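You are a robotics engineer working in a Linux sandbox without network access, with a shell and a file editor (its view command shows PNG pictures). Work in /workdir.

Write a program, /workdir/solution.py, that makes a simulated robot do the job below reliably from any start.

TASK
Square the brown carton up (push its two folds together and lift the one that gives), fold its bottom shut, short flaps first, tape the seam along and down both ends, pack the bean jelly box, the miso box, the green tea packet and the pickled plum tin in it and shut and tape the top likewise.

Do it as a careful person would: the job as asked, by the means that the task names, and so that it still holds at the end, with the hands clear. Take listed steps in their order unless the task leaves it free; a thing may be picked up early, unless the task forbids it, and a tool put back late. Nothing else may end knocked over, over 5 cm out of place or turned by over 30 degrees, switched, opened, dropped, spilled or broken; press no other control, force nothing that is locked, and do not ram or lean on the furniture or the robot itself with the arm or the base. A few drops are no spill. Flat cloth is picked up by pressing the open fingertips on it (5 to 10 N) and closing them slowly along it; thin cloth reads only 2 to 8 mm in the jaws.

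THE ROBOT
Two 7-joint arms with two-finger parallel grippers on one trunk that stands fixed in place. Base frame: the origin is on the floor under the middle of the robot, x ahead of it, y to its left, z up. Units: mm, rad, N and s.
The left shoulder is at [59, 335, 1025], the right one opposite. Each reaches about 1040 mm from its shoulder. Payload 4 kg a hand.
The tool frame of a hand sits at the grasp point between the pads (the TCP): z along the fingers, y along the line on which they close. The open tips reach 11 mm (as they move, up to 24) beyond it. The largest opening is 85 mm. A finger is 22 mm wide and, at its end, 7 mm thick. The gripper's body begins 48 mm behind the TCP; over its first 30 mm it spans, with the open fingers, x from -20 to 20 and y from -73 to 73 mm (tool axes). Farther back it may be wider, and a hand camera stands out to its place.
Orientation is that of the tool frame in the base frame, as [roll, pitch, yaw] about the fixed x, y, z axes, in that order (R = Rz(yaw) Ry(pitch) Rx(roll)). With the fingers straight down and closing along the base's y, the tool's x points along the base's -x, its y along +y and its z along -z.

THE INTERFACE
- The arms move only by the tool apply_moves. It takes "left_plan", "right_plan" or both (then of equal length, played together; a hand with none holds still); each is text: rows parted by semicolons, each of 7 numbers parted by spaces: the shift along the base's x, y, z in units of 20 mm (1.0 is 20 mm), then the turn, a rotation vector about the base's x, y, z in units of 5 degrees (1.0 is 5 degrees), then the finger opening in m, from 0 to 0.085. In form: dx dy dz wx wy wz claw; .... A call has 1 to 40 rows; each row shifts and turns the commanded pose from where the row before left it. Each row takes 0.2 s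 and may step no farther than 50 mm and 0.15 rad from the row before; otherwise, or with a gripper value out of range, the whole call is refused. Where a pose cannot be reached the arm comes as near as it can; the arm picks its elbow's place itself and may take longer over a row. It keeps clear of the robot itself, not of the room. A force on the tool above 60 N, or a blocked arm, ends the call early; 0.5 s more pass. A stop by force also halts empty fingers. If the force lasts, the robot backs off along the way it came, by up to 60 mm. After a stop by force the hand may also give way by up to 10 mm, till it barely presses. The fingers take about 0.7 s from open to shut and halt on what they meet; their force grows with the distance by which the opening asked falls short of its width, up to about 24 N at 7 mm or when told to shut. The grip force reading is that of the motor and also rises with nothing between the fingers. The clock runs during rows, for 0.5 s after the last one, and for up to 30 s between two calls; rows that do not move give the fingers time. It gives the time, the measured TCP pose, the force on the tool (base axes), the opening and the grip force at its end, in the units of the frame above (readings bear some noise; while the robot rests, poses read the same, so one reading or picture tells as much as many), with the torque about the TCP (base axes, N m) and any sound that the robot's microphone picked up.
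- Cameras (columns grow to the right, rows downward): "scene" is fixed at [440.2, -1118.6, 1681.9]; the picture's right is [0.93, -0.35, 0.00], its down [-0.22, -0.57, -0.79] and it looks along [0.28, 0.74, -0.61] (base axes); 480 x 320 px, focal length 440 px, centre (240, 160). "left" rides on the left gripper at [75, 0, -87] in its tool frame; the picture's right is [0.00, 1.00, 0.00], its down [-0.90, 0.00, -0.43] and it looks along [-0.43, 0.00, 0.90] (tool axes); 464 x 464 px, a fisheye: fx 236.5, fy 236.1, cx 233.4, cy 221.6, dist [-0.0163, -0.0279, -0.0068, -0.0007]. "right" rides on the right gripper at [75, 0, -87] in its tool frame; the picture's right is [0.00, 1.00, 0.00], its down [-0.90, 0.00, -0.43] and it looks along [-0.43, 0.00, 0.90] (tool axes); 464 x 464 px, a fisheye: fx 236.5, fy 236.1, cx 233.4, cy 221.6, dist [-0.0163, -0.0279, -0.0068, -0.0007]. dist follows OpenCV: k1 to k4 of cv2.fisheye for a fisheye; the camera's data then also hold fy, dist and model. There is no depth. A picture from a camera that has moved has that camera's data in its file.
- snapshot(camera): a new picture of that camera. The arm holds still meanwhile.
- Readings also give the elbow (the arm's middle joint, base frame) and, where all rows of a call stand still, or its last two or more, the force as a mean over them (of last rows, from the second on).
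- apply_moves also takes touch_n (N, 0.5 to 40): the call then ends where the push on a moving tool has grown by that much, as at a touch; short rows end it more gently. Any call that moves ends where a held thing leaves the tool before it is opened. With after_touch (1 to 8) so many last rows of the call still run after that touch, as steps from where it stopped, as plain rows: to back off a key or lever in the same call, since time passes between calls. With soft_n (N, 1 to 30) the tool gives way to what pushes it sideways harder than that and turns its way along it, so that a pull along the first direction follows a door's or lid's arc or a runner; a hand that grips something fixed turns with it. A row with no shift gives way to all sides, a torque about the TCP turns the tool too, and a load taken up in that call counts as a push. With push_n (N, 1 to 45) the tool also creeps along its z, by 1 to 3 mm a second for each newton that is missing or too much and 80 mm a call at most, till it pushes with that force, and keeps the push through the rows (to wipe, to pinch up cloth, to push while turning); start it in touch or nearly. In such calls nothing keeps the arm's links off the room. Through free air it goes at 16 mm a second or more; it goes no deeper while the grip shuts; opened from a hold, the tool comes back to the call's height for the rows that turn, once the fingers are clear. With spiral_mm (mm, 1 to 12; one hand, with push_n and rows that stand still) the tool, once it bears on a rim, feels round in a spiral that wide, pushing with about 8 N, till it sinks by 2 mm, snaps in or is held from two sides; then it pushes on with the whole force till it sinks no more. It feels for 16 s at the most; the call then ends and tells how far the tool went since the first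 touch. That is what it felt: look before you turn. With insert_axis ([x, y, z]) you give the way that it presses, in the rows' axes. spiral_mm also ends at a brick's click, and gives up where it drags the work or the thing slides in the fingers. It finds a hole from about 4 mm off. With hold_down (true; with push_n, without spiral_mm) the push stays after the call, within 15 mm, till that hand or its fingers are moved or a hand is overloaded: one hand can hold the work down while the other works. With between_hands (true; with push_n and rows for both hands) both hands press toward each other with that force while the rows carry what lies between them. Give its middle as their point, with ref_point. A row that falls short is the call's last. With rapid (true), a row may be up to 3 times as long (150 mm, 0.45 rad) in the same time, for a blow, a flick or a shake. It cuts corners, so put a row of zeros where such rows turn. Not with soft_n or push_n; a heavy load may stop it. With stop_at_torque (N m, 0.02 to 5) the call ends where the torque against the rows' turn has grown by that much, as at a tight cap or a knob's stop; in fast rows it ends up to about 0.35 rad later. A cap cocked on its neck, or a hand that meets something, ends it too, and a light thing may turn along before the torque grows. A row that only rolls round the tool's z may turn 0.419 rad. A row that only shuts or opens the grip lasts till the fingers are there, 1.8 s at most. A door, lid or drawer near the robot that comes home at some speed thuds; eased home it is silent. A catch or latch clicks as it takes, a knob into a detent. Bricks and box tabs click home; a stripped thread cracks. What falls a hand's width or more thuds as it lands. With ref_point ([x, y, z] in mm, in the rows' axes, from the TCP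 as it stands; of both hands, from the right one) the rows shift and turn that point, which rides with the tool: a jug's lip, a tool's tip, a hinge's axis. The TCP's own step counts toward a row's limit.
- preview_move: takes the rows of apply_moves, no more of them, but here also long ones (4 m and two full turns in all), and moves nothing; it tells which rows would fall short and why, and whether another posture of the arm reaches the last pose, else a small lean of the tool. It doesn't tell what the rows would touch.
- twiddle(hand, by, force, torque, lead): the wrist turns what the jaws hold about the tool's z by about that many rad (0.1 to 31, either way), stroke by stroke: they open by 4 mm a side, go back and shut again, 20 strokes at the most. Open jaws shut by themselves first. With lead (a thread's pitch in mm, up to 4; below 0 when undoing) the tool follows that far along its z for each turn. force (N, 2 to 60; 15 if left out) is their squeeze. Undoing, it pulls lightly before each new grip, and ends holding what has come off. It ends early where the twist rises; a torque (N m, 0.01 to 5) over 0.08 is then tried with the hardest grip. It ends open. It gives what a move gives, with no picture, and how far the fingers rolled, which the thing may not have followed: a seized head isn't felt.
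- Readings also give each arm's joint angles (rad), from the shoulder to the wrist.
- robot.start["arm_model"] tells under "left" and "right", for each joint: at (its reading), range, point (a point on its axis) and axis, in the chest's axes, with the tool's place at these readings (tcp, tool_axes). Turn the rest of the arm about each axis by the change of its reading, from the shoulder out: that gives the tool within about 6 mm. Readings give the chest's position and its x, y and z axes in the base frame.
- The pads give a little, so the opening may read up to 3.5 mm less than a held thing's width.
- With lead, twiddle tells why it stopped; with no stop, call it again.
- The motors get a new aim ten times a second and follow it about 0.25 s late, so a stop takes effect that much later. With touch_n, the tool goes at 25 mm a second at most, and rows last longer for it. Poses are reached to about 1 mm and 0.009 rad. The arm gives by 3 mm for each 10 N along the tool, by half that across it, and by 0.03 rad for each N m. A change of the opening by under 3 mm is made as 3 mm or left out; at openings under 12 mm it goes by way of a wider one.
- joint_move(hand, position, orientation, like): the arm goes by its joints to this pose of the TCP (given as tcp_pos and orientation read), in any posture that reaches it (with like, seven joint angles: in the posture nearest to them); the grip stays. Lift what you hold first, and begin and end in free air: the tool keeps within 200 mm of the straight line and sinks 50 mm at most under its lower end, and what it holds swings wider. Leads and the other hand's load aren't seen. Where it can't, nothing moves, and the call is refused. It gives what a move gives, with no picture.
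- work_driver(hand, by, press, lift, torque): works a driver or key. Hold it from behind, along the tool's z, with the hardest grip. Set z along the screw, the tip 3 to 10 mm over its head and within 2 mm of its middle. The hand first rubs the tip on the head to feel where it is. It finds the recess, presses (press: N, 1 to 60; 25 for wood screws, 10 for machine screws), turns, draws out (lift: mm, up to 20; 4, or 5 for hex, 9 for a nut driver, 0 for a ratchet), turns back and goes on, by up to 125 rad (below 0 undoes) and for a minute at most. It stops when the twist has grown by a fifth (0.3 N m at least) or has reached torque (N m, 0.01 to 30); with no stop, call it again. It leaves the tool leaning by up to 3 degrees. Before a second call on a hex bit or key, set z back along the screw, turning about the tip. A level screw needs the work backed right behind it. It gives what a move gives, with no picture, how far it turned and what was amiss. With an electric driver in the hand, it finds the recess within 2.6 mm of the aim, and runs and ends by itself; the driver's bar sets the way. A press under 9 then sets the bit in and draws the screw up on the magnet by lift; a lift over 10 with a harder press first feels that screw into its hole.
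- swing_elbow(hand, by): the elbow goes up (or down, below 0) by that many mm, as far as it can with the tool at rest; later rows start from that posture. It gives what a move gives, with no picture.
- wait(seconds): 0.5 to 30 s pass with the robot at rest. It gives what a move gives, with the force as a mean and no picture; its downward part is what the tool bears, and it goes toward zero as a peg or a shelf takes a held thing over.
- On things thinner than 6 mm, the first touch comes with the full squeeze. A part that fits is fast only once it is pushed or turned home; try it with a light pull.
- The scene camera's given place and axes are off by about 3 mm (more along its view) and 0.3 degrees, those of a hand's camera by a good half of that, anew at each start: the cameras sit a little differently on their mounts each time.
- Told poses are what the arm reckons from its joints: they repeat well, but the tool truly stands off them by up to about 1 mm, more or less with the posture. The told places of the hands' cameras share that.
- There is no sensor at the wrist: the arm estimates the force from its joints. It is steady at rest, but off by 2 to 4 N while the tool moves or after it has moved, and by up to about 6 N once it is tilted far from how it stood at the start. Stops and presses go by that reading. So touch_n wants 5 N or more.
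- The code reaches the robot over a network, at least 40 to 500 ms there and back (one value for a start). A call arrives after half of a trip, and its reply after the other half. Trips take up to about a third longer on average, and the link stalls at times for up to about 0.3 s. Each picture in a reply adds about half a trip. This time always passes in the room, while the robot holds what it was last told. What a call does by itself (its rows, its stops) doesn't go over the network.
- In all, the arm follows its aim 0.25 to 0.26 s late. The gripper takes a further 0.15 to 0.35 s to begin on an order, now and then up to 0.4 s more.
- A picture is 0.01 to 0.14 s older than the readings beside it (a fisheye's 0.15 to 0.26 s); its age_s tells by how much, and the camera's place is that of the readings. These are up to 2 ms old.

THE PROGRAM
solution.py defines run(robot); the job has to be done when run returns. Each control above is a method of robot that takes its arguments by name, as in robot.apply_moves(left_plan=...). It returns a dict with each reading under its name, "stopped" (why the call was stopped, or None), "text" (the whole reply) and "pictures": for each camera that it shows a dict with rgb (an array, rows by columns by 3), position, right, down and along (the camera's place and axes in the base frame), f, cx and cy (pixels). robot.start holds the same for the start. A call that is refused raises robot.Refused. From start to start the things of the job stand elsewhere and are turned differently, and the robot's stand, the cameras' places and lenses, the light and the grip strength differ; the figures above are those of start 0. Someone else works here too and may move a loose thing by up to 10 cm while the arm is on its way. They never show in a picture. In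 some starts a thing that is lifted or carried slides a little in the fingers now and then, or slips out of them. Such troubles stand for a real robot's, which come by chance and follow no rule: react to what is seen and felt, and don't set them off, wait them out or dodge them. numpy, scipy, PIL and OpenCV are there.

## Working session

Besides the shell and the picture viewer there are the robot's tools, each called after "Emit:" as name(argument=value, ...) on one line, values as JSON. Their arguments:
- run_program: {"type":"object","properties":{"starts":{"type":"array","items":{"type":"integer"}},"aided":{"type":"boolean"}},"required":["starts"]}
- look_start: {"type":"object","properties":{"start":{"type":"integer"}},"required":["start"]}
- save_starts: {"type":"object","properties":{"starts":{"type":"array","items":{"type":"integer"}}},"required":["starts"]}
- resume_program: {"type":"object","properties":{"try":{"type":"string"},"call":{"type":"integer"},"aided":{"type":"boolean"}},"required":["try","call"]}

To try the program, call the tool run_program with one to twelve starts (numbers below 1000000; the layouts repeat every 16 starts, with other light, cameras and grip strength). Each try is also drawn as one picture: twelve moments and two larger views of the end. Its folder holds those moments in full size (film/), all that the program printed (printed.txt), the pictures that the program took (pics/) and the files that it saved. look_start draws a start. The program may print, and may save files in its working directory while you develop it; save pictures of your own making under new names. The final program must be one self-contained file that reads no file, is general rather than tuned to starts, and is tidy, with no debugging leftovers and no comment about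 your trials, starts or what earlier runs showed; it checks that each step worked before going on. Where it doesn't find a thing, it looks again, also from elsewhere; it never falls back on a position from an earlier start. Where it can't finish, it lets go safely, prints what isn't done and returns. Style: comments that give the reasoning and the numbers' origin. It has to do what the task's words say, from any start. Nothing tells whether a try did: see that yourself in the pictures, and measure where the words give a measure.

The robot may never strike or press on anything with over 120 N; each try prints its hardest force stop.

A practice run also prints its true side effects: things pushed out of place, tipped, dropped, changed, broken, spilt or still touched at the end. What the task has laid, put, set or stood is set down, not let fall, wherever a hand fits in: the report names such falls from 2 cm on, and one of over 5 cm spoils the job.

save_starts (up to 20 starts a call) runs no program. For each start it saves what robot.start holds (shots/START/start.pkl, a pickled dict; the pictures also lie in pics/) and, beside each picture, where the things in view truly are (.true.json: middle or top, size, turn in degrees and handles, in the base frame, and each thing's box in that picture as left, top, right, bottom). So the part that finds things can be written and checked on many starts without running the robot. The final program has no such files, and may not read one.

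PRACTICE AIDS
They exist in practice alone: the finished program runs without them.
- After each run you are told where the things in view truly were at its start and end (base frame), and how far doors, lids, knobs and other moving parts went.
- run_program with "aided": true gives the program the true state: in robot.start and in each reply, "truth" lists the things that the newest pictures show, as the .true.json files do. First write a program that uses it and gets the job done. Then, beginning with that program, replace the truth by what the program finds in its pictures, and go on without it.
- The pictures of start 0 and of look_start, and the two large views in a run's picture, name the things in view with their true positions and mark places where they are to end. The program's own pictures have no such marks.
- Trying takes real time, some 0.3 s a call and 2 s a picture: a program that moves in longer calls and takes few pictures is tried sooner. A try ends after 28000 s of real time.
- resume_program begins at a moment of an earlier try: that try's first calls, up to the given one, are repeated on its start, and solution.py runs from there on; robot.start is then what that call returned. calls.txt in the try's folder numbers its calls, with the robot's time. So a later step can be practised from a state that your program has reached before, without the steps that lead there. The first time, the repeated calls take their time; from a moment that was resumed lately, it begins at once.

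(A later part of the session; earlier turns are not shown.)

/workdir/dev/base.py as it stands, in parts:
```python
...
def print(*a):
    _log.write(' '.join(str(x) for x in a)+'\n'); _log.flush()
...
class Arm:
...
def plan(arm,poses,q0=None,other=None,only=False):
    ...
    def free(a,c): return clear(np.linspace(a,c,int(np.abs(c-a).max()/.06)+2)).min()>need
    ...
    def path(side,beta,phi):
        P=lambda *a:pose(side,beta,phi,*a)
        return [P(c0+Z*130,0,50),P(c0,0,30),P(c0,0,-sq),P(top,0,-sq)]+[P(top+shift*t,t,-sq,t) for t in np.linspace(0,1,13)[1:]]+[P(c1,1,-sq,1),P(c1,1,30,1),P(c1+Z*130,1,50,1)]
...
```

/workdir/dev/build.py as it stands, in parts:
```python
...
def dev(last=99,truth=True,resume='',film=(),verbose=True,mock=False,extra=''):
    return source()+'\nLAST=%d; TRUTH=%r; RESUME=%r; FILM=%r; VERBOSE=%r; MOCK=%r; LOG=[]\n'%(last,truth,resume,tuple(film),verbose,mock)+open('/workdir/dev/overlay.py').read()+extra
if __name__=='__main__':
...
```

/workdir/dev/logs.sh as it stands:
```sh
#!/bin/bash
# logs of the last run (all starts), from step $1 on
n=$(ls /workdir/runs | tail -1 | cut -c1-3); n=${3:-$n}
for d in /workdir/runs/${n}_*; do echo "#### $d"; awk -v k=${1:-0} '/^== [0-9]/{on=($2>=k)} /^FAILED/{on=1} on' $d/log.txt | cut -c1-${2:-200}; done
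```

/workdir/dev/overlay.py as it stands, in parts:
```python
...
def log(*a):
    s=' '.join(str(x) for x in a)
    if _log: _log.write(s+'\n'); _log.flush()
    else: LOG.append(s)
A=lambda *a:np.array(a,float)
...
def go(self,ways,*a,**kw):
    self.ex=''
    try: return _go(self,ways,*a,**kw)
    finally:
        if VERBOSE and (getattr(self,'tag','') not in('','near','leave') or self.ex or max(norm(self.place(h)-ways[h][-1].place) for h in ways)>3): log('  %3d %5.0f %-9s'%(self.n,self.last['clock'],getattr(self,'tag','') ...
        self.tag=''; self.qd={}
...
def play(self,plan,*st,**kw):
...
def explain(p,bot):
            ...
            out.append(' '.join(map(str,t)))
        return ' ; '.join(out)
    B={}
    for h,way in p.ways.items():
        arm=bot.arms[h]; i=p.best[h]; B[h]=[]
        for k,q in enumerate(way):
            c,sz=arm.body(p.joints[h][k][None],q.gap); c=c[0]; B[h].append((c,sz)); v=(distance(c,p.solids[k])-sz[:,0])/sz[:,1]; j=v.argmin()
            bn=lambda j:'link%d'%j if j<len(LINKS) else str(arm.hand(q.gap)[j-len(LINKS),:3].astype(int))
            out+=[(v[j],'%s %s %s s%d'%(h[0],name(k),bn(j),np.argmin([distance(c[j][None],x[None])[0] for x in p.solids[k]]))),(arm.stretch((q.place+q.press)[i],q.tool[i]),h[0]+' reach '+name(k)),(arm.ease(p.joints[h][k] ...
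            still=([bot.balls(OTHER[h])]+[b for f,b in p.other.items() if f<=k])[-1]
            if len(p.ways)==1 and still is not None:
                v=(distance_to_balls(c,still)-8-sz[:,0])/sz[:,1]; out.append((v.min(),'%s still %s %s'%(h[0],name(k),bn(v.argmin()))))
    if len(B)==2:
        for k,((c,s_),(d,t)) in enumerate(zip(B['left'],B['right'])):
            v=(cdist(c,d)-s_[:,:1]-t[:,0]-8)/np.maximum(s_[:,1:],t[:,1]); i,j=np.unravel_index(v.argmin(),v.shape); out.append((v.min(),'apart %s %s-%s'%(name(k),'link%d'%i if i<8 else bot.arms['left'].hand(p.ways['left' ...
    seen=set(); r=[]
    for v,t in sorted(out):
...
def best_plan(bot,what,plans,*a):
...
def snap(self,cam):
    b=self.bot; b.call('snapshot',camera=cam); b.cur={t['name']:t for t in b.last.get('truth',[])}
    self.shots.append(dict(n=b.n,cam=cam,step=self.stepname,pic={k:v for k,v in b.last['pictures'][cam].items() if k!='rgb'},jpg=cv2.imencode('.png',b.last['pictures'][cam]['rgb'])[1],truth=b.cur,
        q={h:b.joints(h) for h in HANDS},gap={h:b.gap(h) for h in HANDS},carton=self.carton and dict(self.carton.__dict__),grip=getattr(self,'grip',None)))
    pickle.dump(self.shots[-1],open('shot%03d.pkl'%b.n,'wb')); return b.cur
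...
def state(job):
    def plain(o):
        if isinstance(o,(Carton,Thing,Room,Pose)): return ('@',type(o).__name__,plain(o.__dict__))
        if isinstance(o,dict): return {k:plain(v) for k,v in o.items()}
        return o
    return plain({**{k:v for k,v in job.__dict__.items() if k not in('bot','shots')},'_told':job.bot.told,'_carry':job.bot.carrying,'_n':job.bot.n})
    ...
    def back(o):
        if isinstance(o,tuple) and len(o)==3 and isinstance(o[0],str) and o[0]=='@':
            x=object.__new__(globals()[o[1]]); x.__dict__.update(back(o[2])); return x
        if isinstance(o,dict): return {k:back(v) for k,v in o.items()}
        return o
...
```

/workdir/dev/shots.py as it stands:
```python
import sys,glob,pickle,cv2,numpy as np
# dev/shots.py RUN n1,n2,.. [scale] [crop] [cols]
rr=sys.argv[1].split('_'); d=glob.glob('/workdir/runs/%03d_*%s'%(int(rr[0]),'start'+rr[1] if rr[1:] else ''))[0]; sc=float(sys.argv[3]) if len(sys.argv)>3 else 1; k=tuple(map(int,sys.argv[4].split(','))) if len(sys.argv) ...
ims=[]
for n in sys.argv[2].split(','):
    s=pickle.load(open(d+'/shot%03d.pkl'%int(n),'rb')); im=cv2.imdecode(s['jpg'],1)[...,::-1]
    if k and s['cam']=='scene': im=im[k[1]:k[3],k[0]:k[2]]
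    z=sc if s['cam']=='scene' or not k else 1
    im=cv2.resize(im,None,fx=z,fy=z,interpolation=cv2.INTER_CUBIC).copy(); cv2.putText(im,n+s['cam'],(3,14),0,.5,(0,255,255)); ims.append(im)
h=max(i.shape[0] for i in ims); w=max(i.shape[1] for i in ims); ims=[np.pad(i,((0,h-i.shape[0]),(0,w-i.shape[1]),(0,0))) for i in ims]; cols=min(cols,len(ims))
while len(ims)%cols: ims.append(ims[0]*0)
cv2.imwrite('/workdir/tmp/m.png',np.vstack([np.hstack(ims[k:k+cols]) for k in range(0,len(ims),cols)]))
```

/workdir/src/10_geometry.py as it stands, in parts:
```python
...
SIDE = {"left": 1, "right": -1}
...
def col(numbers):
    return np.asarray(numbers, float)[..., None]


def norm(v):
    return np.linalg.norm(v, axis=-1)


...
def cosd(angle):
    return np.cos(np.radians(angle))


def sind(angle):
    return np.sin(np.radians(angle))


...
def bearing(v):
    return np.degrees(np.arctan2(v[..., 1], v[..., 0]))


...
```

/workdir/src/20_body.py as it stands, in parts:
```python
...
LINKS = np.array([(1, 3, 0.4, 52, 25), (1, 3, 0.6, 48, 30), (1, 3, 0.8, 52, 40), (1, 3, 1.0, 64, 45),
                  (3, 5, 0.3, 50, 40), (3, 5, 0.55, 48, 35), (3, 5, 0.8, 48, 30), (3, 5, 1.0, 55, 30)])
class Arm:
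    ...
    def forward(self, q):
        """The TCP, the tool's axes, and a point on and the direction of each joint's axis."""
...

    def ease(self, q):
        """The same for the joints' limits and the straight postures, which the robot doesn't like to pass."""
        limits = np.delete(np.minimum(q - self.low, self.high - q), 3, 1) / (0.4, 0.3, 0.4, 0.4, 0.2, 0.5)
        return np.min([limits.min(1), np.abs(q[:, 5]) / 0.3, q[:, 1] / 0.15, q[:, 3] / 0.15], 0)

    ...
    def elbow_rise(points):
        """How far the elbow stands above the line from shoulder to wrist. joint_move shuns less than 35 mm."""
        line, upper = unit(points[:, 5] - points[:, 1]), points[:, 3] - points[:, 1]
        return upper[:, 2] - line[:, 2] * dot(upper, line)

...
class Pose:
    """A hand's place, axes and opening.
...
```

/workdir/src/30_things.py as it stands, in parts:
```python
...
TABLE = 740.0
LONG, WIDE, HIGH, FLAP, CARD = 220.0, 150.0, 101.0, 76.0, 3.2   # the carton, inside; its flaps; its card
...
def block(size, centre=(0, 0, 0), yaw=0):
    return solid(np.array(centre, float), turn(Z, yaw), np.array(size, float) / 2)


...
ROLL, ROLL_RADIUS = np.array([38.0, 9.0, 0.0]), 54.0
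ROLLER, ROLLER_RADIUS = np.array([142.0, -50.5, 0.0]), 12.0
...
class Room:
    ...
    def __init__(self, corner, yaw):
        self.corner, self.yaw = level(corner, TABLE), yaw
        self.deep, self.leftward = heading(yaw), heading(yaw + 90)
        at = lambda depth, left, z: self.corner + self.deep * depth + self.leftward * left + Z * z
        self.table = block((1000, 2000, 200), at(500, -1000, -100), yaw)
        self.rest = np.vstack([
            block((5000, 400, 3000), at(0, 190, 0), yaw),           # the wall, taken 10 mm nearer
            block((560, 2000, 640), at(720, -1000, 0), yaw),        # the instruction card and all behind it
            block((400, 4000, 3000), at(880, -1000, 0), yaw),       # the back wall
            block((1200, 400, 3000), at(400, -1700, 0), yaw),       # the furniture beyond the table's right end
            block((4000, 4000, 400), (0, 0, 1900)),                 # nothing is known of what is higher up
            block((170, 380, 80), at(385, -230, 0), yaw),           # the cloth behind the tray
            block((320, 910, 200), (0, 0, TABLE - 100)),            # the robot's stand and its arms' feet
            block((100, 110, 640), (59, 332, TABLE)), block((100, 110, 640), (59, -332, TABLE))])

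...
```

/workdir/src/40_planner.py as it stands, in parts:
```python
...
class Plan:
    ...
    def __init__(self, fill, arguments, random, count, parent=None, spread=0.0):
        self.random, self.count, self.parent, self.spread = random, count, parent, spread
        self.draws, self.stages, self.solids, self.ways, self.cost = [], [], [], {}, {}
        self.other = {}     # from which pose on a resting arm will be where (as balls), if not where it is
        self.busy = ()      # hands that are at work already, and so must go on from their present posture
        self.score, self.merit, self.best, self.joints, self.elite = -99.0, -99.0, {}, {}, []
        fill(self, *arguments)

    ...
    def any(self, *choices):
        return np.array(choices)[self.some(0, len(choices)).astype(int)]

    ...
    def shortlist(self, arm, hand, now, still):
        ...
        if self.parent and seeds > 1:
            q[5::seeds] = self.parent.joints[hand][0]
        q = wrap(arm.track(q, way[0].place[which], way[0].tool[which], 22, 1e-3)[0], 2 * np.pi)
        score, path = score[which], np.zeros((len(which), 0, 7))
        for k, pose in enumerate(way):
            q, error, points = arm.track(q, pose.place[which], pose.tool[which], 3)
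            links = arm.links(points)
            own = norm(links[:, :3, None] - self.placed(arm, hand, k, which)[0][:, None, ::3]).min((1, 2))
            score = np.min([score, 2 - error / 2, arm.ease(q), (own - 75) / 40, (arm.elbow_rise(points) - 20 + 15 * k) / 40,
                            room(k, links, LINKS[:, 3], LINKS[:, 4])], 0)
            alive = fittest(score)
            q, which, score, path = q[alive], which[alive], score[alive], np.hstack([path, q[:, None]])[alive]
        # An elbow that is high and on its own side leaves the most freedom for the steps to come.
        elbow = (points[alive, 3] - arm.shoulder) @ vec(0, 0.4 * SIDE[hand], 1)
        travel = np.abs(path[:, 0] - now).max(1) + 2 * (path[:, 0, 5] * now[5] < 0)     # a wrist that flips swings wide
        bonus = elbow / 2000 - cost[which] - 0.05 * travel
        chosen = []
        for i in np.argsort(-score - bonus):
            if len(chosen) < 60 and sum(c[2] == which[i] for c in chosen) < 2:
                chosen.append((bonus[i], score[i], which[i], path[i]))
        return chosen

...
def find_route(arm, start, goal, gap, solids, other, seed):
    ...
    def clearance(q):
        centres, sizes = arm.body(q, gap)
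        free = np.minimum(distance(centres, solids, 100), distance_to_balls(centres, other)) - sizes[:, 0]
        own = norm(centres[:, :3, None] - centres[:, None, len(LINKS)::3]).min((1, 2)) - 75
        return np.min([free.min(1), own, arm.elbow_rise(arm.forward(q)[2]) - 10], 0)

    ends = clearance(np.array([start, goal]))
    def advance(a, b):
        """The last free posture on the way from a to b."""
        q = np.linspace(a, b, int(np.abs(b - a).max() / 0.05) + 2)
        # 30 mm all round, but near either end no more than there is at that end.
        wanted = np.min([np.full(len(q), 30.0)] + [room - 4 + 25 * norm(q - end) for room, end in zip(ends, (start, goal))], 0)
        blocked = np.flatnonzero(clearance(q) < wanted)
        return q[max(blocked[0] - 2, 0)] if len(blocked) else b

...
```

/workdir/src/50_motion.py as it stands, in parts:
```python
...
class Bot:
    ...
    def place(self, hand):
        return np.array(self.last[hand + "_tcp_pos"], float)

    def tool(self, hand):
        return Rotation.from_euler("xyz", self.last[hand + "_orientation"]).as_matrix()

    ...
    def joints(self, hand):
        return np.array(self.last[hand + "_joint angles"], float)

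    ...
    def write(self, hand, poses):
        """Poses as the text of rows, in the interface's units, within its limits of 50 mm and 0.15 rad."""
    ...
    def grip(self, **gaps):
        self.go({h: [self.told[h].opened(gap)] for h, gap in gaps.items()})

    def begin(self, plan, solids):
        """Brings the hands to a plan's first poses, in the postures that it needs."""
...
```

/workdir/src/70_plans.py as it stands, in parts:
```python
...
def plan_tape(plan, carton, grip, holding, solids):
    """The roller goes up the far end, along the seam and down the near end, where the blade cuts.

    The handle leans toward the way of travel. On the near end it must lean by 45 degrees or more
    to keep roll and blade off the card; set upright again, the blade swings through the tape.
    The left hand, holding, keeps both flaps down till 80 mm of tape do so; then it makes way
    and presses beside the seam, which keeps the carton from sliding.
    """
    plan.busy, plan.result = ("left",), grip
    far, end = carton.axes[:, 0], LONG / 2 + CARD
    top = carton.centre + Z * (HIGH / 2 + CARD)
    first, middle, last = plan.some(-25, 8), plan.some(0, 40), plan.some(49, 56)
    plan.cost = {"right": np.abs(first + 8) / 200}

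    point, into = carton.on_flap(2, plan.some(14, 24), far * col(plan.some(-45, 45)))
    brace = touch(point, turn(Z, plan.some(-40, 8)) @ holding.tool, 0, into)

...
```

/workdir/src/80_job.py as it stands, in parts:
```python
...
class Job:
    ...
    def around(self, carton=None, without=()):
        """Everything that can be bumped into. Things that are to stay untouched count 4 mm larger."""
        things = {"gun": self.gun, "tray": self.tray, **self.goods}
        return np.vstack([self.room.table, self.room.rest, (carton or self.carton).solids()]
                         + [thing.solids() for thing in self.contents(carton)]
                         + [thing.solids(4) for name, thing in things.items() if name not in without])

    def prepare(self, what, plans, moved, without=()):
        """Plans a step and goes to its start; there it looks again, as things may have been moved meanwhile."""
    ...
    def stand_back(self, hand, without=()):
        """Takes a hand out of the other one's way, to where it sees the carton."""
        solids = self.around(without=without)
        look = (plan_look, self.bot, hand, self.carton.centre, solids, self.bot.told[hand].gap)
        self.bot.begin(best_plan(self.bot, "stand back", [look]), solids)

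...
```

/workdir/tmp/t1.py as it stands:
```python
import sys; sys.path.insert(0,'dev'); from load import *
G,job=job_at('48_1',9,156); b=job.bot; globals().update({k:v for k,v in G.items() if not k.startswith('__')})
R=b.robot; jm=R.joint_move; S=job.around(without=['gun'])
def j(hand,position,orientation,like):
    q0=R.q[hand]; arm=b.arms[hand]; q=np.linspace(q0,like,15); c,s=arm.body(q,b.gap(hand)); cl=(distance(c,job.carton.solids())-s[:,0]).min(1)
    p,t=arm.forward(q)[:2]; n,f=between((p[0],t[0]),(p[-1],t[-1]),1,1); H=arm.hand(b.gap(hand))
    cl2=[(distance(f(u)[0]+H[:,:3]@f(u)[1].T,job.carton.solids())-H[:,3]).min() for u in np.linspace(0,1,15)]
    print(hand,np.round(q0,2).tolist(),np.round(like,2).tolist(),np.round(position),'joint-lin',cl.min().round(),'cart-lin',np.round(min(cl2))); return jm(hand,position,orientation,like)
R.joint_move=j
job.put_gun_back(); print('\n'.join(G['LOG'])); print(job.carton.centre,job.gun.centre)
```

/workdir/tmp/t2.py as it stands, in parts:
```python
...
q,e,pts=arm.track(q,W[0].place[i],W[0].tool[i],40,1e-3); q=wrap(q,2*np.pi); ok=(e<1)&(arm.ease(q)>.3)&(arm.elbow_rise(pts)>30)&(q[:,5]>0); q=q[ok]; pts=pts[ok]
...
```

```bash
cd /workdir; python3 - <<'E'
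import re
def sub(f,a,b,n=1):
    s=open(f).read(); assert s.count(a)>=1,(f,a); open(f,'w').write(s.replace(a,b) if n==0 else s.replace(a,b,n))
P='src/40_planner.py'
sub(P,'''        return np.min([free.min(1), own, arm.elbow_rise(arm.forward(q)[2]) - 10], 0)
''','''        return np.column_stack([free[:, :len(LINKS)].min(1), free[:, len(LINKS):].min(1), own, arm.elbow_rise(arm.forward(q)[2]) - 10])
''')
sub(P,'''        wanted = np.min([np.full(len(q), 30.0)] + [room - 4 + 25 * norm(q - end) for room, end in zip(ends, (start, goal))], 0)
        blocked = np.flatnonzero(clearance(q) < wanted)
''','''        wanted = np.minimum(30, np.min([room - 4 + 25 * col(norm(q - end)) for room, end in zip(ends, (start, goal))], 0))
        blocked = np.flatnonzero((clearance(q) < wanted).any(1))
''')
sub(P,'''        self.score, self.merit, self.best''','''        self.through = ()   # hands whose wrist has to pass through straight, which it does with the elbow well out
        self.score, self.merit, self.best''')
sub(P,"arm.ease(q), (own","arm.ease(q, hand in self.through), (own")
sub(P,'''        travel = np.abs(path''','''        if hand in self.through:
            elbow = 3 * np.minimum(SIDE[hand] * (arm.forward(path[:, 0])[2][:, 3] - arm.shoulder)[:, 1], 260)
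        travel = np.abs(path''')
sub('src/20_body.py','def ease(self, q):','def ease(self, q, through=False):')
sub('src/20_body.py','np.abs(q[:, 5]) / 0.3,','np.abs(q[:, 5]) / 0.3 + through,')
sub('src/30_things.py','''            block((320, 910, 200)''','''            block((400, 440, 1000), (-230, 0, TABLE + 500)),        # the robot's trunk, between its arms
            block((320, 910, 200)''')
sub('src/70_plans.py','plan.busy, plan.result = ("left",), grip','plan.busy, plan.through = ("left",), ("right",)')
sub('dev/overlay.py','arm.ease(p.joints[h][k][None])[0]','arm.ease(p.joints[h][k][None],h in p.through)[0]')
E
python3 tmp/t1.py; python3 tmp/t2.py 48_5 20 334 | head -1;  python3 tmp/t2.py 48_13 8 134 | cut -c1-200; ls runs/048_start13/shot1[23]*
```

```text
left [-0.04, 0.65, -0.34, 1.29, -0.73, 0.99, -1.61] [-0.29, 0.2, -0.46, 1.65, -0.75, 1.01, -1.16] [ 511.   83. 1148.] joint-lin 121.0 cart-lin 121.0
right [1.71, 1.38, 2.5, 2.09, -1.8, 1.68, -1.67] [1.49, 0.98, 2.1, 2.2, -1.66, 1.89, -1.68] [ 418.   -2. 1060.] joint-lin 42.0 cart-lin 63.0
right [1.49, 0.98, 2.1, 2.2, -1.66, 1.89, -1.68] [1.19, 0.61, 2.08, 2.38, -1.37, 1.81, -1.99] [ 417. -161. 1075.] joint-lin 46.0 cart-lin 56.0
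right [1.19, 0.61, 2.08, 2.38, -1.37, 1.81, -1.99] [0.81, 0.5, 1.45, 1.99, -1.61, 1.04, -1.47] [ 634. -319. 1074.] joint-lin 36.0 cart-lin 29.0
right [0.81, 0.5, 1.45, 1.99, -1.61, 1.04, -1.47] [0.56, 0.52, 1.18, 1.93, -1.49, 0.94, -0.72] [ 640. -366. 1014.] joint-lin 48.0 cart-lin 48.0
right [0.56, 0.52, 1.18, 1.93, -1.49, 0.94, -0.72] [0.3, 0.54, 0.91, 1.87, -1.37, 0.83, 0.04] [ 641. -412.  966.] joint-lin 146.0 cart-lin 146.0
right [0.3, 0.54, 0.91, 1.87, -1.37, 0.83, 0.04] [0.04, 0.56, 0.63, 1.81, -1.25, 0.73, 0.8] [ 643. -456.  933.] joint-lin 146.0 cart-lin 146.0
right [0.04, 0.56, 0.63, 1.81, -1.25, 0.73, 0.8] [-0.22, 0.58, 0.36, 1.75, -1.13, 0.63, 1.56] [ 648. -500.  917.] joint-lin 185.0 cart-lin 185.0
 plan put the tape gun back =1.00 1.00 0s ['r az-169 ln35']
[ 623.8 -100.9  866.4] [ 692. -473.  769.]
[ 604.5 -121.3  792.3] -44.58572626757367 actual q [0.24, 0.96, 0.99, 1.46, 1.28, -1.54, 1.83] plan [-0.74, 0.96, -0.92, 1.47, 2.65, -0.46, 1.42]
runs/048_start13/shot123.pkl
runs/048_start13/shot128.pkl
runs/048_start13/shot133.pklTraceback (most recent call last):
  File "/workdir/tmp/t2.py", line 2, in <module>
    G,job=job_at(sys.argv[1],int(sys.argv[2]),int(sys.argv[3])); b=job.bot; globals().update({k:v for k,v in G.items() if not k.startswith('__')})
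          ~~~~~~^^^^^^^^^^^^^^^^^^^^^^^^^^^^^^^^^^^^^^^^^^^^^^^
  File "/workdir/dev/load.py", line 12, in job_at
    if shot: r.q[h]=pickle.load(open(d+'/shot%03d.pkl'%shot,'rb'))['q'][h]
                                ~~~~^^^^^^^^^^^^^^^^^^^^^^^^^^^^^
FileNotFoundError: [Errno 2] No such file or directory: '/workdir/runs/048_start13/shot134.pkl'
```

```bash
cd /workdir; cat > tmp/x_cut.py <<'E'

def geom(self):
    b=self.bot; c=self.carton; far=c.axes[:,0]; E=c.centre+Z*(HIGH/2+CARD)-far*(LONG/2+CARD)
    ax=b.tool('right')@self.grip[1].T; o=b.place('right')-ax@self.grip[0]; f=lambda p:np.round([-(o+ax@p-E)@far,(o+ax@p-E)[2]],1)
    r=f(ROLL); return 'roller%s blade%s roll gap %.1f lean %.1f'%(f(ROLLER),f(A(130.5,-24,0)),np.hypot(*r)-54 if r[1]>0 else r[0]-54,np.degrees(np.arctan2(ax[:,0]@far,-ax[2,0])))
def wallpose(self,depth,off,lean):
    c=self.carton; far=c.axes[:,0]; E=c.centre+Z*(HIGH/2+CARD)-far*(LONG/2+CARD)
    nose=-Z*cosd(lean)+far*sind(lean); side=far*cosd(lean)+Z*sind(lean); ax=np.stack([nose,side,np.cross(nose,side)],-1)
    return Pose(E-Z*depth-far*(12+off)+ax@(self.grip[0]-ROLLER),ax@self.grip[1],0)
def look_end(self,hand='left',sign=-1):
    b=self.bot; c=self.carton; far=c.axes[:,0]*sign; S=self.around(without=['gun']); az=bearing(far)
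    b.begin(best_plan(b,'look',[(plan_look,b,hand,c.centre+far*110+Z*15,S,0,(200,300),(az-55,az+55),(35,75))]),S); snap(self,hand)
def tape(self):
    bot, solids = self.bot, self.around(without=["gun"])
    plan = self.prepare("tape the seam", lambda: [(plan_tape, self.carton, self.grip, self.holding, solids)], self.see_grip, ["gun"])
    bot.play(plan, "stick", "on", step=6, angle=0.05)
    bot.play(plan, "make way", step=12)
    bot.play(plan, "brace", step=6)
    bot.play(plan, "along", step=7, angle=0.05); log(geom(self))
    bot.play(plan, "off", step=7, angle=0.05); log(geom(self)); snap(self,'scene'); snap(self,'right')
    pickle.dump((8,state(self),KEEP),open('state50.pkl','wb')); cut(self)
def cut(self):
    bot=self.bot; bot.heard=''
    for lean in range(50,34,-2):
        bot.tag='lean%d'%lean; bot.go({'right':[wallpose(self,48,-8,lean)]},step=4,angle=.03); log(geom(self))
        if 'snap' in bot.heard: break
    snap(self,'scene'); snap(self,'right')
    for d,off in((48,4),(48,15),(40,35),(-20,70)):
        bot.tag='off%d'%off; bot.go({'right':[wallpose(self,d,off,lean)]},step=5); log(geom(self))
    snap(self,'right'); snap(self,'scene')
    bot.go({'left':[bot.told['left']+Z*40,bot.told['left'].back(70)+Z*90]})
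    self.stand_back('right',['gun']); look_end(self)
Job.tape=tape
KEEP=pickle.loads(base64.b64decode(RESUME))[2]
E
python3 dev/build.py --resume 48_4 8 --last 8 --extra tmp/x_cut.py
```

```text
048_start4 call 141
```

Emit:
resume_program(try="048_start4", call=141, aided=true)

```text
start 4: the program ran to its end; ended at 402 s after 30 calls; force stops 0; side effects: tape gun is still touched; picture: runs/049_start4/film.png
truly, at the start (base frame, mm): brown carton middle [657.0, -30.0, 742.0], turned -94.0 degrees; bean jelly box middle [741.0, 259.0, 758.0], turned -91.0 degrees; brown carton inside top [613.0, -27.0, 818.0], turned -94.0 degrees; miso box middle [664.0, 301.0, 764.0], turned -91.0 degrees; green tea packet middle [582.0, 302.0, 762.0], turned -91.0 degrees; pickled plum tin middle [618.0, 205.0, 765.0], turned -91.0 degrees; brown carton back bottom flap middle [558.0, -173.0, 751.0], turned to 0.0 degrees (shut 90.0, open 0.0); brown carton front bottom flap middle [569.0, -24.0, 742.0], turned to 0.0 degrees (shut 90.0, open 0.0); brown carton back wall middle [647.0, -180.0, 751.0], turned to 178.0 degrees (shut 90.0, open 0.0); green tray middle [659.0, 261.0, 747.0], turned -91.0 degrees; brown carton left bottom flap middle [575.0, 11.0, 748.0], turned to 0.0 degrees (shut 90.0, open 0.0); brown carton left wall middle [660.0, 5.0, 748.0], turned to 2.0 degrees (shut 90.0, open 0.0); brown carton back top flap middle [735.0, -186.0, 751.0], turned to 0.0 degrees (shut 90.0, open 0.0); brown carton front top flap middle [746.0, -36.0, 742.0], turned to 0.0 degrees (shut 90.0, open 0.0); brown carton left top flap middle [745.0, -1.0, 748.0], turned to 0.0 degrees (shut 90.0, open 0.0); red tape gun middle [705.0, -434.0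, 769.0], turned -8.0 degrees
truly, at the end (base frame, mm): brown carton middle [589.0, -95.0, 866.0], turned -31.0 degrees; bean jelly box middle [741.0, 259.0, 758.0], turned -91.0 degrees; brown carton inside top [629.0, -29.0, 911.0], turned -31.0 degrees; miso box middle [664.0, 301.0, 764.0], turned -91.0 degrees; green tea packet middle [582.0, 302.0, 762.0], turned -91.0 degrees; pickled plum tin middle [618.0, 205.0, 765.0], turned -91.0 degrees; red tape gun middle [550.0, -102.0, 1119.0], turned -148.0 degrees; brown carton left bottom flap middle [568.0, 8.0, 913.0], turned to 90.0 degrees (shut 90.0, open 0.0); brown carton left wall middle [535.0, 28.0, 866.0], turned to 88.5 degrees (shut 90.0, open 0.0); brown carton back bottom flap middle [653.0, 2.0, 917.0], turned to 90.3 degrees (shut 90.0, open 0.0); brown carton front bottom flap middle [609.0, -62.0, 917.0], turned to 90.3 degrees (shut 90.0, open 0.0); brown carton back wall middle [673.0, 34.0, 866.0], turned to 91.5 degrees (shut 90.0, open 0.0); brown carton left top flap middle [535.0, 28.0, 782.0], turned to 0.0 degrees (shut 90.0, open 0.0); brown carton back top flap middle [673.0, 34.0, 778.0], turned to -0.1 degrees (shut 90.0, open 0.0); brown carton front top flap middle [590.0, -94.0, 778.0], turned to 1.8 degrees (shut 90.0, open 0.0); green tray middle [659.0, 261.0, 747.0], turned -91.0 degrees
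truly, parts that move: brown carton back bottom flap turns from 90 (shut) to 0 (open) degrees: 0 at the start, 0 to 90.5 on the way, 90.3 at the end; brown carton front bottom flap turns from 90 (shut) to 0 (open) degrees: 0 at the start, -0.2 to 90.3 on the way, 90.3 at the end; brown carton back wall turns from 90 (shut) to 0 (open) degrees: 178 at the start, 45 to 178 on the way, 91.5 at the end; brown carton left bottom flap turns from 90 (shut) to 0 (open) degrees: 0 at the start, 0 to 111.2 on the way, 90 at the end; brown carton left wall turns from 90 (shut) to 0 (open) degrees: 2 at the start, 2 to 135 on the way, 88.5 at the end; brown carton back top flap turns from 90 (shut) to 0 (open) degrees: 0 at the start, -1.4 to 1.8 on the way, -0.1 at the end; brown carton front top flap turns from 90 (shut) to 0 (open) degrees: 0 at the start, 0 to 3.7 on the way, 1.8 at the end; brown carton left top flap turns from 90 (shut) to 0 (open) degrees: 0 at the start, 0 to 0 on the way, 0 at the end
```

```bash
cd /workdir; dev/logs.sh 0 220
```

```text
#### /workdir/runs/049_start4
== 8 tape the bottom  call 141  t=335
 plan tape the seam =1.00 1.00 4s ['r az-149 ln63', 'l az113 ln56']
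   grip: gun centre in tool [ 39.9 -17.2  31.7] expected [ 38.  -18.   29.3] yaw/tilt 125.0 93 gap 22.1
  146   359 stick+on  R e[ 1 -1  5] F[-2 -2  5] g22 L e[ 1 -1 13] F[ 0  2 18] g64 heard: rip, rip, rip, ripheard: rip, rip, rip
  147   361 make way  R e[1 0 6] F[-2 -1  6] g22 L e[0 0 0] F[ 0 -2  1] g0 
  148   363 brace     R e[1 0 6] F[-1 -1  5] g22 L e[ 0  0 13] F[-5  3 22] g0 
  149   370 along     R e[1 0 2] F[-2 -1  4] g22 L e[ 0  0 13] F[-5  3 22] g0 heard: rip, rip, rip, rip
      joints of right off plan by 0.45 [1.68, 0.31, 0.57, 2.18, -1.09, -0.61, -1.56] [2.01, 0.39, 1.02, 2.19, -0.96, -0.42, -1.75]
roller[-3.1  8.9] blade[-9.9 37. ] roll gap 72.9 lean 52.9
  150   373 off       R e[-1  2  0] F[-6  1 -1] g22 L e[ 1  0 13] F[-3  2 22] g0 heard: rip
      joints of right off plan by 0.35 [1.58, 0.43, 0.47, 2.24, -0.9, -0.68, -1.86] [1.86, 0.52, 0.82, 2.25, -0.8, -0.56, -2.04]
roller[  7.7 -50.7] blade[ -0.2 -22.9] roll gap 25.4 lean 50.7
  153   374 lean50    R e[0 1 1] F[-4  1 -3] g22 
roller[  7.4 -49.7] blade[ -1.4 -22.2] roll gap 24.8 lean 48.9
  154   375 lean48    R e[0 1 1] F[-5  1 -4] g22 
roller[  7.3 -49.3] blade[ -2.4 -22.1] roll gap 23.9 lean 47.0
  155   376 lean46    R e[0 1 1] F[-4  0 -3] g22 
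roller[  6.8 -49.3] blade[ -3.8 -22.4] roll gap 22.6 lean 45.0
  156   377 lean44    R e[0 1 1] F[-5  1 -4] g22 heard: snap
roller[  7.1 -49.1] blade[ -4.5 -22.6] roll gap 21.9 lean 43.1
  159   379 off4      R e[1 1 0] F[-2 -1 -3] g22 
roller[ 15.9 -48. ] blade[  4.7 -21.4] roll gap 27.7 lean 43.8
  160   380 off15     R e[1 0 1] F[-3  0 -4] g22 
roller[ 26.3 -47.3] blade[ 15.2 -20.6] roll gap 34.5 lean 43.9
  161   382 off35     R e[0 1 0] F[-2  0 -2] g22 
roller[ 47.5 -40.2] blade[ 36.3 -13.6] roll gap 53.8 lean 43.8
  162   386 off70     R e[1 1 0] F[-2  0 -3] g22 
roller[82.5 19.6] blade[71.4 46.3] roll gap 121.8 lean 43.8
 plan look =1.00 1.00 0s ['l az117 ln61']
== END call 171 t=402 heard: snap
```

```bash
cd /workdir; ls runs/049_start4 | grep shot | tr '\n' ' '; python3 dev/shots.py 49 $(ls runs/049_start4 | grep shot | cut -c5-7 | tail -n +2| tr '\n' ',' | sed 's/,$//') 1.0 - 4
```

```text
shot144.pkl shot151.pkl shot152.pkl shot157.pkl shot158.pkl shot163.pkl shot164.pkl shot171.pkl 
```

View /workdir/tmp/m.png

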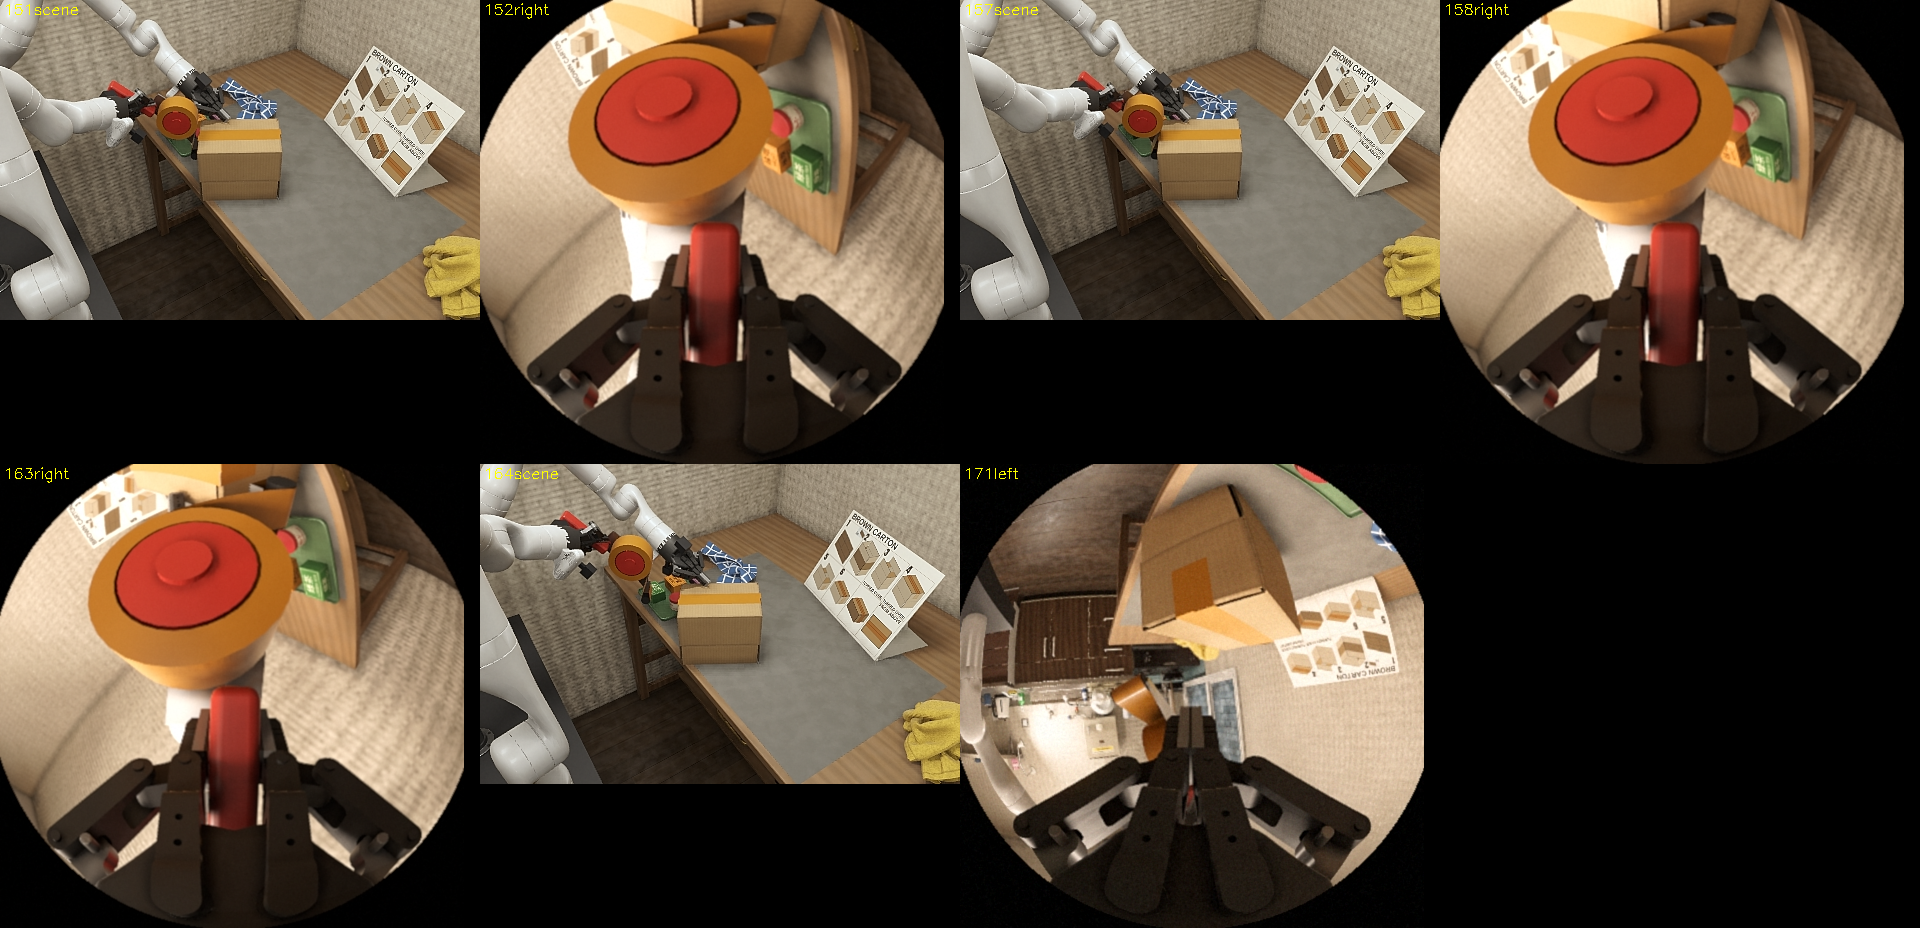

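```bash
cd /workdir; for s in 3 11 12; do echo "#### $s"; tac runs/048_start$s/log.txt | awk '{print} /^== [0-9]/{exit}' | tac | cut -c1-210; done
```

```text
#### 3
== 6 shut the bottom  call 68  t=180
 plan fold a short flap =1.00 1.00 1s ['r az30 ln3']
   carton off by [ 0.  -0.1 -0. ] 0.0 deg lewa=89.9
   75   196 fold      R e[-1  0  1] F[-1 -1  2] g0 
 plan fold a short flap =1.00 1.00 1s ['r az19 ln5']
   carton off by [-5.5 -3.5 -0. ] 0.4 deg lebofl=73 lewa=91.1 batofl=1.2
 plan fold a short flap =1.00 1.00 1s ['r az76 ln6']
   carton off by [0. 0. 0.] 0.0 deg lebofl=73 lewa=91.1 batofl=1.2
   88   228 fold      R e[ 3 -1  5] F[ 2 -1 11] g0 
 plan hold the short flaps down =0.96 0.96 0s ['r az-119 ln11']
   carton off by [-18.8  -2.5   0. ] 4.2 deg frbofl=1.4 lebofl=72.6 ribofl=64.1 lewa=87.7 batofl=1.3
 plan hold the short flaps down =0.90 0.90>0.90 1s ['r az-118 ln8']
   carton off by [0. 0. 0.] 0.0 deg frbofl=1.4 lebofl=72.6 ribofl=64.1 lewa=87.7 batofl=1.3
   99   252 catch+spa R e[ 0 -1  1] F[ 0 -1  2] g86 
      ## lebofl=97.7 ribofl=90.5 lewa=87.5 off [-10  -1   0] [ 0  0 -3]
 PLAN FAIL fold a long flap ['-1.59>-1.49>-1.89']
      why: -1.49 apart fold7 link7-link0 ; -0.55 l fold10 link7 s9 ; -0.28 l reach fold7
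FAILED 6 shut the bottom Trouble('no way to fold a long flap') 
#### 11
== 6 shut the bottom  call 53  t=168
 plan fold a short flap =0.71 -0.98>0.61>0.61>0.61>0.61>0.71 3s ['l az-152 ln37']
   carton off by [-0.   0.1 -0. ] 0.0 deg lewa=90.1 batofl=1
   61   192 fold      L e[0 0 0] F[-1  0  1] g0 
 plan fold a short flap =1.00 1.00 1s ['l az-149 ln10']
   carton off by [ 21.3 -13.    0. ] 3.8 deg lewa=87.4 ribofl=58.7
 plan fold a short flap =1.00 1.00 1s ['l az-156 ln13']
   carton off by [ 0.  0. -0.] 0.0 deg lewa=87.4 ribofl=58.7
   71   220 fold      L e[0 0 0] F[ 0 -1  2] g0 
 plan hold the short flaps down =0.94 -1.08>-0.56>-0.52>-0.52 0.94>0.94 1s ['l az53 ln10']
   carton off by [-9.   7.5  0.1] 0.4 deg ribofl=58.6 lebofl=67.4 lewa=87.4 frtofl=1.3
 plan hold the short flaps down =0.95 -0.56>0.02>0.05>0.05>0.05 0.95>0.95 1s ['l az54 ln11']
   carton off by [-0. -0. -0.] 0.0 deg lebofl=67.4 ribofl=58.6 lewa=87.4 frtofl=1.3
   82   250 catch+spa L e[0 0 2] F[-2  2  4] g86 
      ## lebofl=96.1 ribofl=89 frtofl=1.3 off [11  1  0] [ 0  0 -1]
 PLAN FAIL fold a long flap ['-0.10>-0.10>-0.10>-0.10']
      why: -0.10 l reach withdraw15 ; -0.07 apart fold7 [   0    0 -205]-[ 87 -12 -91] ; 0.29 l ease withdraw15[-0.1  1.1 -0.7  0.2  0.5  2.  -1.1]
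FAILED 6 shut the bottom Trouble('no way to fold a long flap') 
#### 12
== 6 shut the bottom  call 74  t=215
 plan fold a short flap =1.00 1.00 1s ['r az-69 ln13']
   carton off by [-0.  -0.1 -0. ] 0.0 deg lewa=89.1
   82   240 fold      R e[0 0 1] F[0 1 4] g0 
 plan fold a short flap =1.00 1.00 1s ['r az-95 ln12']
   carton off by [-0.1 14.2  0. ] 1.2 deg frbofl=-1.4 lebofl=71.5 lewa=87.4 frtofl=1.3
 plan fold a short flap =1.00 1.00 1s ['r az-132 ln16']
   carton off by [0. 0. 0.] 0.0 deg frbofl=-1.4 lebofl=71.5 lewa=87.4 frtofl=1.3
   93   272 fold      R e[ 0 -1  0] F[-1  1  0] g0 
 plan hold the short flaps down =0.91 0.91>0.91 1s ['r az-109 ln9']
   carton off by [ 93.1 -39.9  -0. ] 1.8 deg ribofl=12.5 frbofl=-1.4 lebofl=71.4 lewa=87.1 batofl=1
 plan hold the short flaps down =0.87 0.87>0.87>0.87 1s ['r az68 ln7']
   carton off by [ 0. -0.  0.] 0.0 deg ribofl=12.5 frbofl=-1.4 lebofl=71.4 lewa=87.1 batofl=1
  110   320 catch+spa R e[ 0  0 -1] F[-1  0  2] g85 
      ## ribofl=12.4 lebofl=71.5 frbofl=-1.4 batofl=1 off [ 16 -10   0] [0 0 6]
 PLAN FAIL fold a long flap ['-0.98>0.30>-0.14>-0.69>-0.30>-0.33']
      why: 0.30 l reach fold7 ; 0.34 apart fold7 link7-link0 ; 0.59 r fold10 [ -7 -46   7] s15
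FAILED 6 shut the bottom Trouble('no way to fold a long flap') 
```

```bash
cd /workdir; for s in 9 10; do echo "#### $s"; tac runs/048_start$s/log.txt | awk '{print} /^== [0-9]/{exit}' | tac | cut -c1-250; done; echo "### 0";  awk -v a=14 -v b=14 '/^== [0-9]/{on=($2>=a&&$2<=b)} on' runs/048_start0/log.txt | cut -c1-200; ls runs/048_start0 | grep shot2[01] | tr '\n' ' '; ls runs/048_start9 | grep shot | tail -3;  ls runs/048_start10 | grep shot | tail -3
```

```text
#### 9
== 7 take the tape gun  call 133  t=318
 plan take the tape gun =1.00 1.00 1s ['r az158 ln30']
  140   334 on        R e[0 0 1] F[ 3  1 -2] g50 
  142   340 up        R e[0 0 1] F[ 1 -2  0] g0 stopped in row 15 (right hand): the held thing left the tool
FAILED 7 take the tape gun Trouble('a move was stopped: stopped in row 15 (right hand): the held thing left the tool; the commanded pose is now the measured one') 
#### 10
== 3 square the carton  call 7  t=12
 plan square the carton =0.46 0.32>0.35>0.37>0.37>0.37>0.37 -0.00>0.02>0.02>0.02>0.02 0.31>0.40>0.40>0.40>0.40>0.46 127s ['l az148 ln29', 'r az-91 ln63']
      why: 0.46 r raise17 [-7 21  7] s19 ; 0.47 l raise24 [-42  15 -93] s13 ; 0.60 r reach raise18
   13    55 down      L e[-1  0  0] F[ 1 -1  0] g0 R e[0 0 0] F[-1  0  0] g36 
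   14    56 low       L e[0 0 0] F[0 0 1] g0 R e[ 0  0 -1] F[-1  0  0] g36 
   15    59 squeeze   L e[0 0 1] F[-2  2  1] g0 R e[0 1 1] F[ 1 -1  1] g36 
   16    64 crack     L e[0 0 0] F[2 1 0] g0 R e[0 1 1] F[ 0 -1  0] g36 
 plan square the carton =0.45 0.37>0.37>0.37>0.37>0.37>0.37 0.01>0.02>0.02>0.02>0.02 0.40>0.40>0.37>0.45>0.45>0.45 25s ['l az146 ln30', 'r az-91 ln63']
      why: 0.45 l ease let go33[-0.9  0.1 -0.2  2.2 -0.7  0.8 -1.5] ; 0.46 r raise17 [-7 22 -5] s19 ; 0.50 l raise21 [ 87  12 -91] s33
   carton off by [12.3 -6.8  0. ] 0.1 deg lewa=2
 plan square the carton =0.46 0.40>0.40>0.40>0.40>0.45>0.46 0.08>0.09>0.09>0.09>0.09 0.36>0.46>0.46>0.46>0.46>0.46 14s ['l az145 ln29', 'r az-92 ln64']
      why: 0.46 r raise17 [-7 21  7] s19 ; 0.47 l raise21 [ 87  12 -91] s33 ; 0.50 l ease let go33[-0.8  0.1 -0.2  2.2 -0.7  0.8 -1.5]
   26   110 down      L e[ 0  0 -1] F[0 0 0] g0 R e[0 0 0] F[ 0  0 -1] g36 
   27   111 low       L e[0 0 0] F[-1 -1  2] g0 R e[ 0  0 -1] F[0 0 0] g36 
   28   114 squeeze   L e[1 0 0] F[ 2  1 -1] g0 R e[-1  1  1] F[0 0 0] g36 
   29   119 crack     L e[ 0 -1  0] F[1 1 0] g0 R e[0 1 0] F[ 0 -2 -1] g36 
 plan square the carton =0.46 0.36>0.43>0.44>0.43>0.46>0.46 0.08>0.09>0.09>0.09>0.09 0.20>0.25>0.46>0.46>0.46>0.46 18s ['l az150 ln29', 'r az-92 ln63']
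      why: 0.46 r raise17 [-7 21  7] s19 ; 0.46 l raise24 [ 87  12 -91] s33 ; 0.56 r reach raise18
   carton off by [12.8 -6.3 -0. ] 0.2 deg lewa=2
 plan square the carton =0.46 0.05>0.42>0.36>0.36>0.40>0.41 0.04>0.22>0.22>0.22>0.22>0.22 0.23>0.43>0.43>0.46>0.46>0.46 26s ['l az152 ln29', 'r az-91 ln63']
      why: 0.46 r raise17 [-7 21  7] s20 ; 0.47 r reach raise18 ; 0.49 l raise24 [-42 -15 -93] s13
   39   171 down      L e[0 0 0] F[0 2 1] g0 R e[1 0 1] F[0 0 0] g36 
   40   172 low       L e[0 0 0] F[2 1 2] g0 R e[0 1 0] F[0 1 1] g36 
   41   175 squeeze   L e[-6  5  0] F[-10   8   5] g0 R e[ 11 -12   2] F[ 8 -6  0] g38 
   42   180 crack     L e[-3  4  0] F[-6  7  4] g0 R e[ 13 -12   5] F[10 -8  1] g38 
   43   189 raise     L e[ 0  1 -1] F[-1  2 -3] g0 R e[1 1 7] F[ 1 -1  6] g38 
   45   193 let go    L e[0 0 0] F[ 2  0 -1] g0 R e[0 0 1] F[1 0 0] g35 stopped in row 3 (right hand): the held thing left the tool
      joints of left off plan by 0.36 [-0.44, 0.09, 0.26, 2.15, -0.7, 0.82, -1.5] [-0.77, 0.1, -0.1, 2.14, -0.66, 0.8, -1.54]
   46   197 beyond    L e[0 0 0] F[ 1 -1 -1] g0 R e[-12  16  39] F[ 0 -1  3] g34 stopped in row 17 (right hand): the arm was blocked
FAILED 3 square the carton Trouble('a move was stopped: stopped in row 17 (right hand): the arm was blocked; the commanded pose is now the measured one') 
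### 0
== 14 pack the green tea packet  call 208  t=523
 plan pack the green tea packet =0.67 0.66>0.66>0.66>0.67>0.67>0.67 10s ['l az147 ln15']
      why: 0.67 l leave36 [  7 -61 -78] s18
  218   544 near      L e[4 0 8] F[ 2  1 11] g72 
  220   554 lift+carr L e[-1 -1  0] F[-1  0  0] g0 
  221   558 in        L e[-1  0 -1] F[-1  0  2] g0 
  222   560 down      L e[-1  0  0] F[-1  0  2] g0 
shot200.pkl shot201.pkl shot214.pkl shot215.pkl shot216.pkl shot217.pkl shot128.pkl
shot132.pkl
shot138.pkl
shot034.pkl
shot037.pkl
shot038.pkl
```

```bash
cd /workdir; for d in runs/048_*; do echo $d $(grep -h "plan square" $d/log.txt | tail -1 | sed 's/.*=\([0-9.]*\).*\[/\1 [/') $(grep -h -E " squeeze | crack | beyond " $d/log.txt | sed 's/  */ /g' | cut -d' ' -f4- | sed 's/ g[0-9]*//g; s/F\[[^]]*\]//g' | tr '\n' ' ' | cut -c1-190); done; ls runs/048_start10/film; python3 - <<'E'
import cv2,glob,numpy as np
f=sorted(glob.glob('/workdir/runs/048_start10/film/*.png'))[-2:]; ims=[cv2.imread(x) for x in f]; print([i.shape for i in ims]); cv2.imwrite('/workdir/tmp/m.png',np.hstack(ims))
E
```

```text
runs/048_start0 0.75 ['l az103 ln37', 'r az-111 ln41'] squeeze L e[ 5 13 1] R e[-3 -9 0] crack L e[ 5 12 0] R e[ -2 -11 -1] beyond L e[0 0 0] R e[ 1 -1 9] stopped in row 15 (right hand): the held thing left the tool
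runs/048_start1 0.75 ['l az91 ln33', 'r az-108 ln41'] squeeze L e[ 5 13 0] R e[ -1 -10 0] crack L e[4 9 0] R e[-1 -7 1] beyond L e[ 0 -1 0] R e[ 1 -2 9]
runs/048_start10 0.46 ['l az152 ln29', 'r az-91 ln63'] squeeze L e[0 0 1] R e[0 1 1] crack L e[0 0 0] R e[0 1 1] squeeze L e[1 0 0] R e[-1 1 1] crack L e[ 0 -1 0] R e[0 1 0] squeeze L e[-6 5 0] R e[ 11 -12 2] crack L e[-3 4 0] R
runs/048_start11 0.46 ['l az127 ln32', 'r az-105 ln55'] squeeze L e[-5 9 0] R e[ 9 -12 1] crack L e[-2 5 0] R e[ 7 -9 3] beyond L e[0 1 0] R e[3 0 9]
runs/048_start12 0.82 ['l az85 ln45', 'r az-139 ln41'] squeeze L e[12 8 0] R e[-6 -8 1] crack L e[12 9 0] R e[-5 -7 3] beyond L e[-1 1 0] R e[-2 -2 9] stopped in row 17 (right hand): the held thing left the tool
runs/048_start13 0.44 ['l az135 ln33', 'r az-101 ln58'] squeeze L e[-5 7 0] R e[ 11 -12 2] crack L e[-2 4 0] R e[ 9 -9 4] beyond L e[-1 0 -1] R e[ 4 -2 9]
runs/048_start2 0.75 ['l az91 ln32', 'r az-104 ln41'] squeeze L e[ 5 13 0] R e[ -2 -11 0] crack L e[ 5 11 0] R e[ -2 -12 1] beyond L e[-1 0 0] R e[ 1 -3 9] stopped in row 14 (right hand): the held thing left the tool
runs/048_start3 0.83 ['l az104 ln55', 'r az-127 ln41'] squeeze L e[12 9 0] R e[-6 -7 2] crack L e[12 9 0] R e[-6 -8 3] beyond L e[0 0 1] R e[-2 -5 9] stopped in row 11 (right hand): the held thing left the tool
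runs/048_start4 0.76 ['l az98 ln31', 'r az-92 ln41'] squeeze L e[ 2 13 0] R e[ 0 -12 0] crack L e[2 9 0] R e[ 0 -8 0] beyond L e[0 0 0] R e[ 2 -4 10] stopped in row 10 (right hand): the held thing left the tool
runs/048_start5 0.64 ['l az72 ln44', 'r az-94 ln41'] squeeze L e[ 3 11 1] R e[ 0 -11 0] crack L e[3 8 2] R e[ 0 -8 0] beyond L e[0 0 0] R e[ 1 -3 9] stopped in row 14 (right hand): the held thing left the tool
runs/048_start8 0.33 ['l az67 ln48', 'r az-143 ln41'] squeeze L e[13 8 -1] R e[-5 -7 1] crack L e[ 9 6 -1] R e[-3 -4 1] beyond L e[-1 1 0] R e[-2 -4 9] stopped in row 14 (right hand): the held thing left the tool
runs/048_start9 0.77 ['l az102 ln38', 'r az-103 ln43'] squeeze L e[ 3 12 0] R e[ 0 -12 0] crack L e[ 4 10 0] R e[ 1 -14 2] beyond L e[0 0 0] R e[ 2 -4 9] stopped in row 13 (right hand): the held thing left the tool
00_0s.png
01_12s.png
02_13s.png
03_52s.png
04_64s.png
05_71s.png
06_105s.png
07_111s.png
08_126s.png
09_167s.png
10_180s.png
11_198s.png
[(400, 640, 3), (400, 640, 3)]
```

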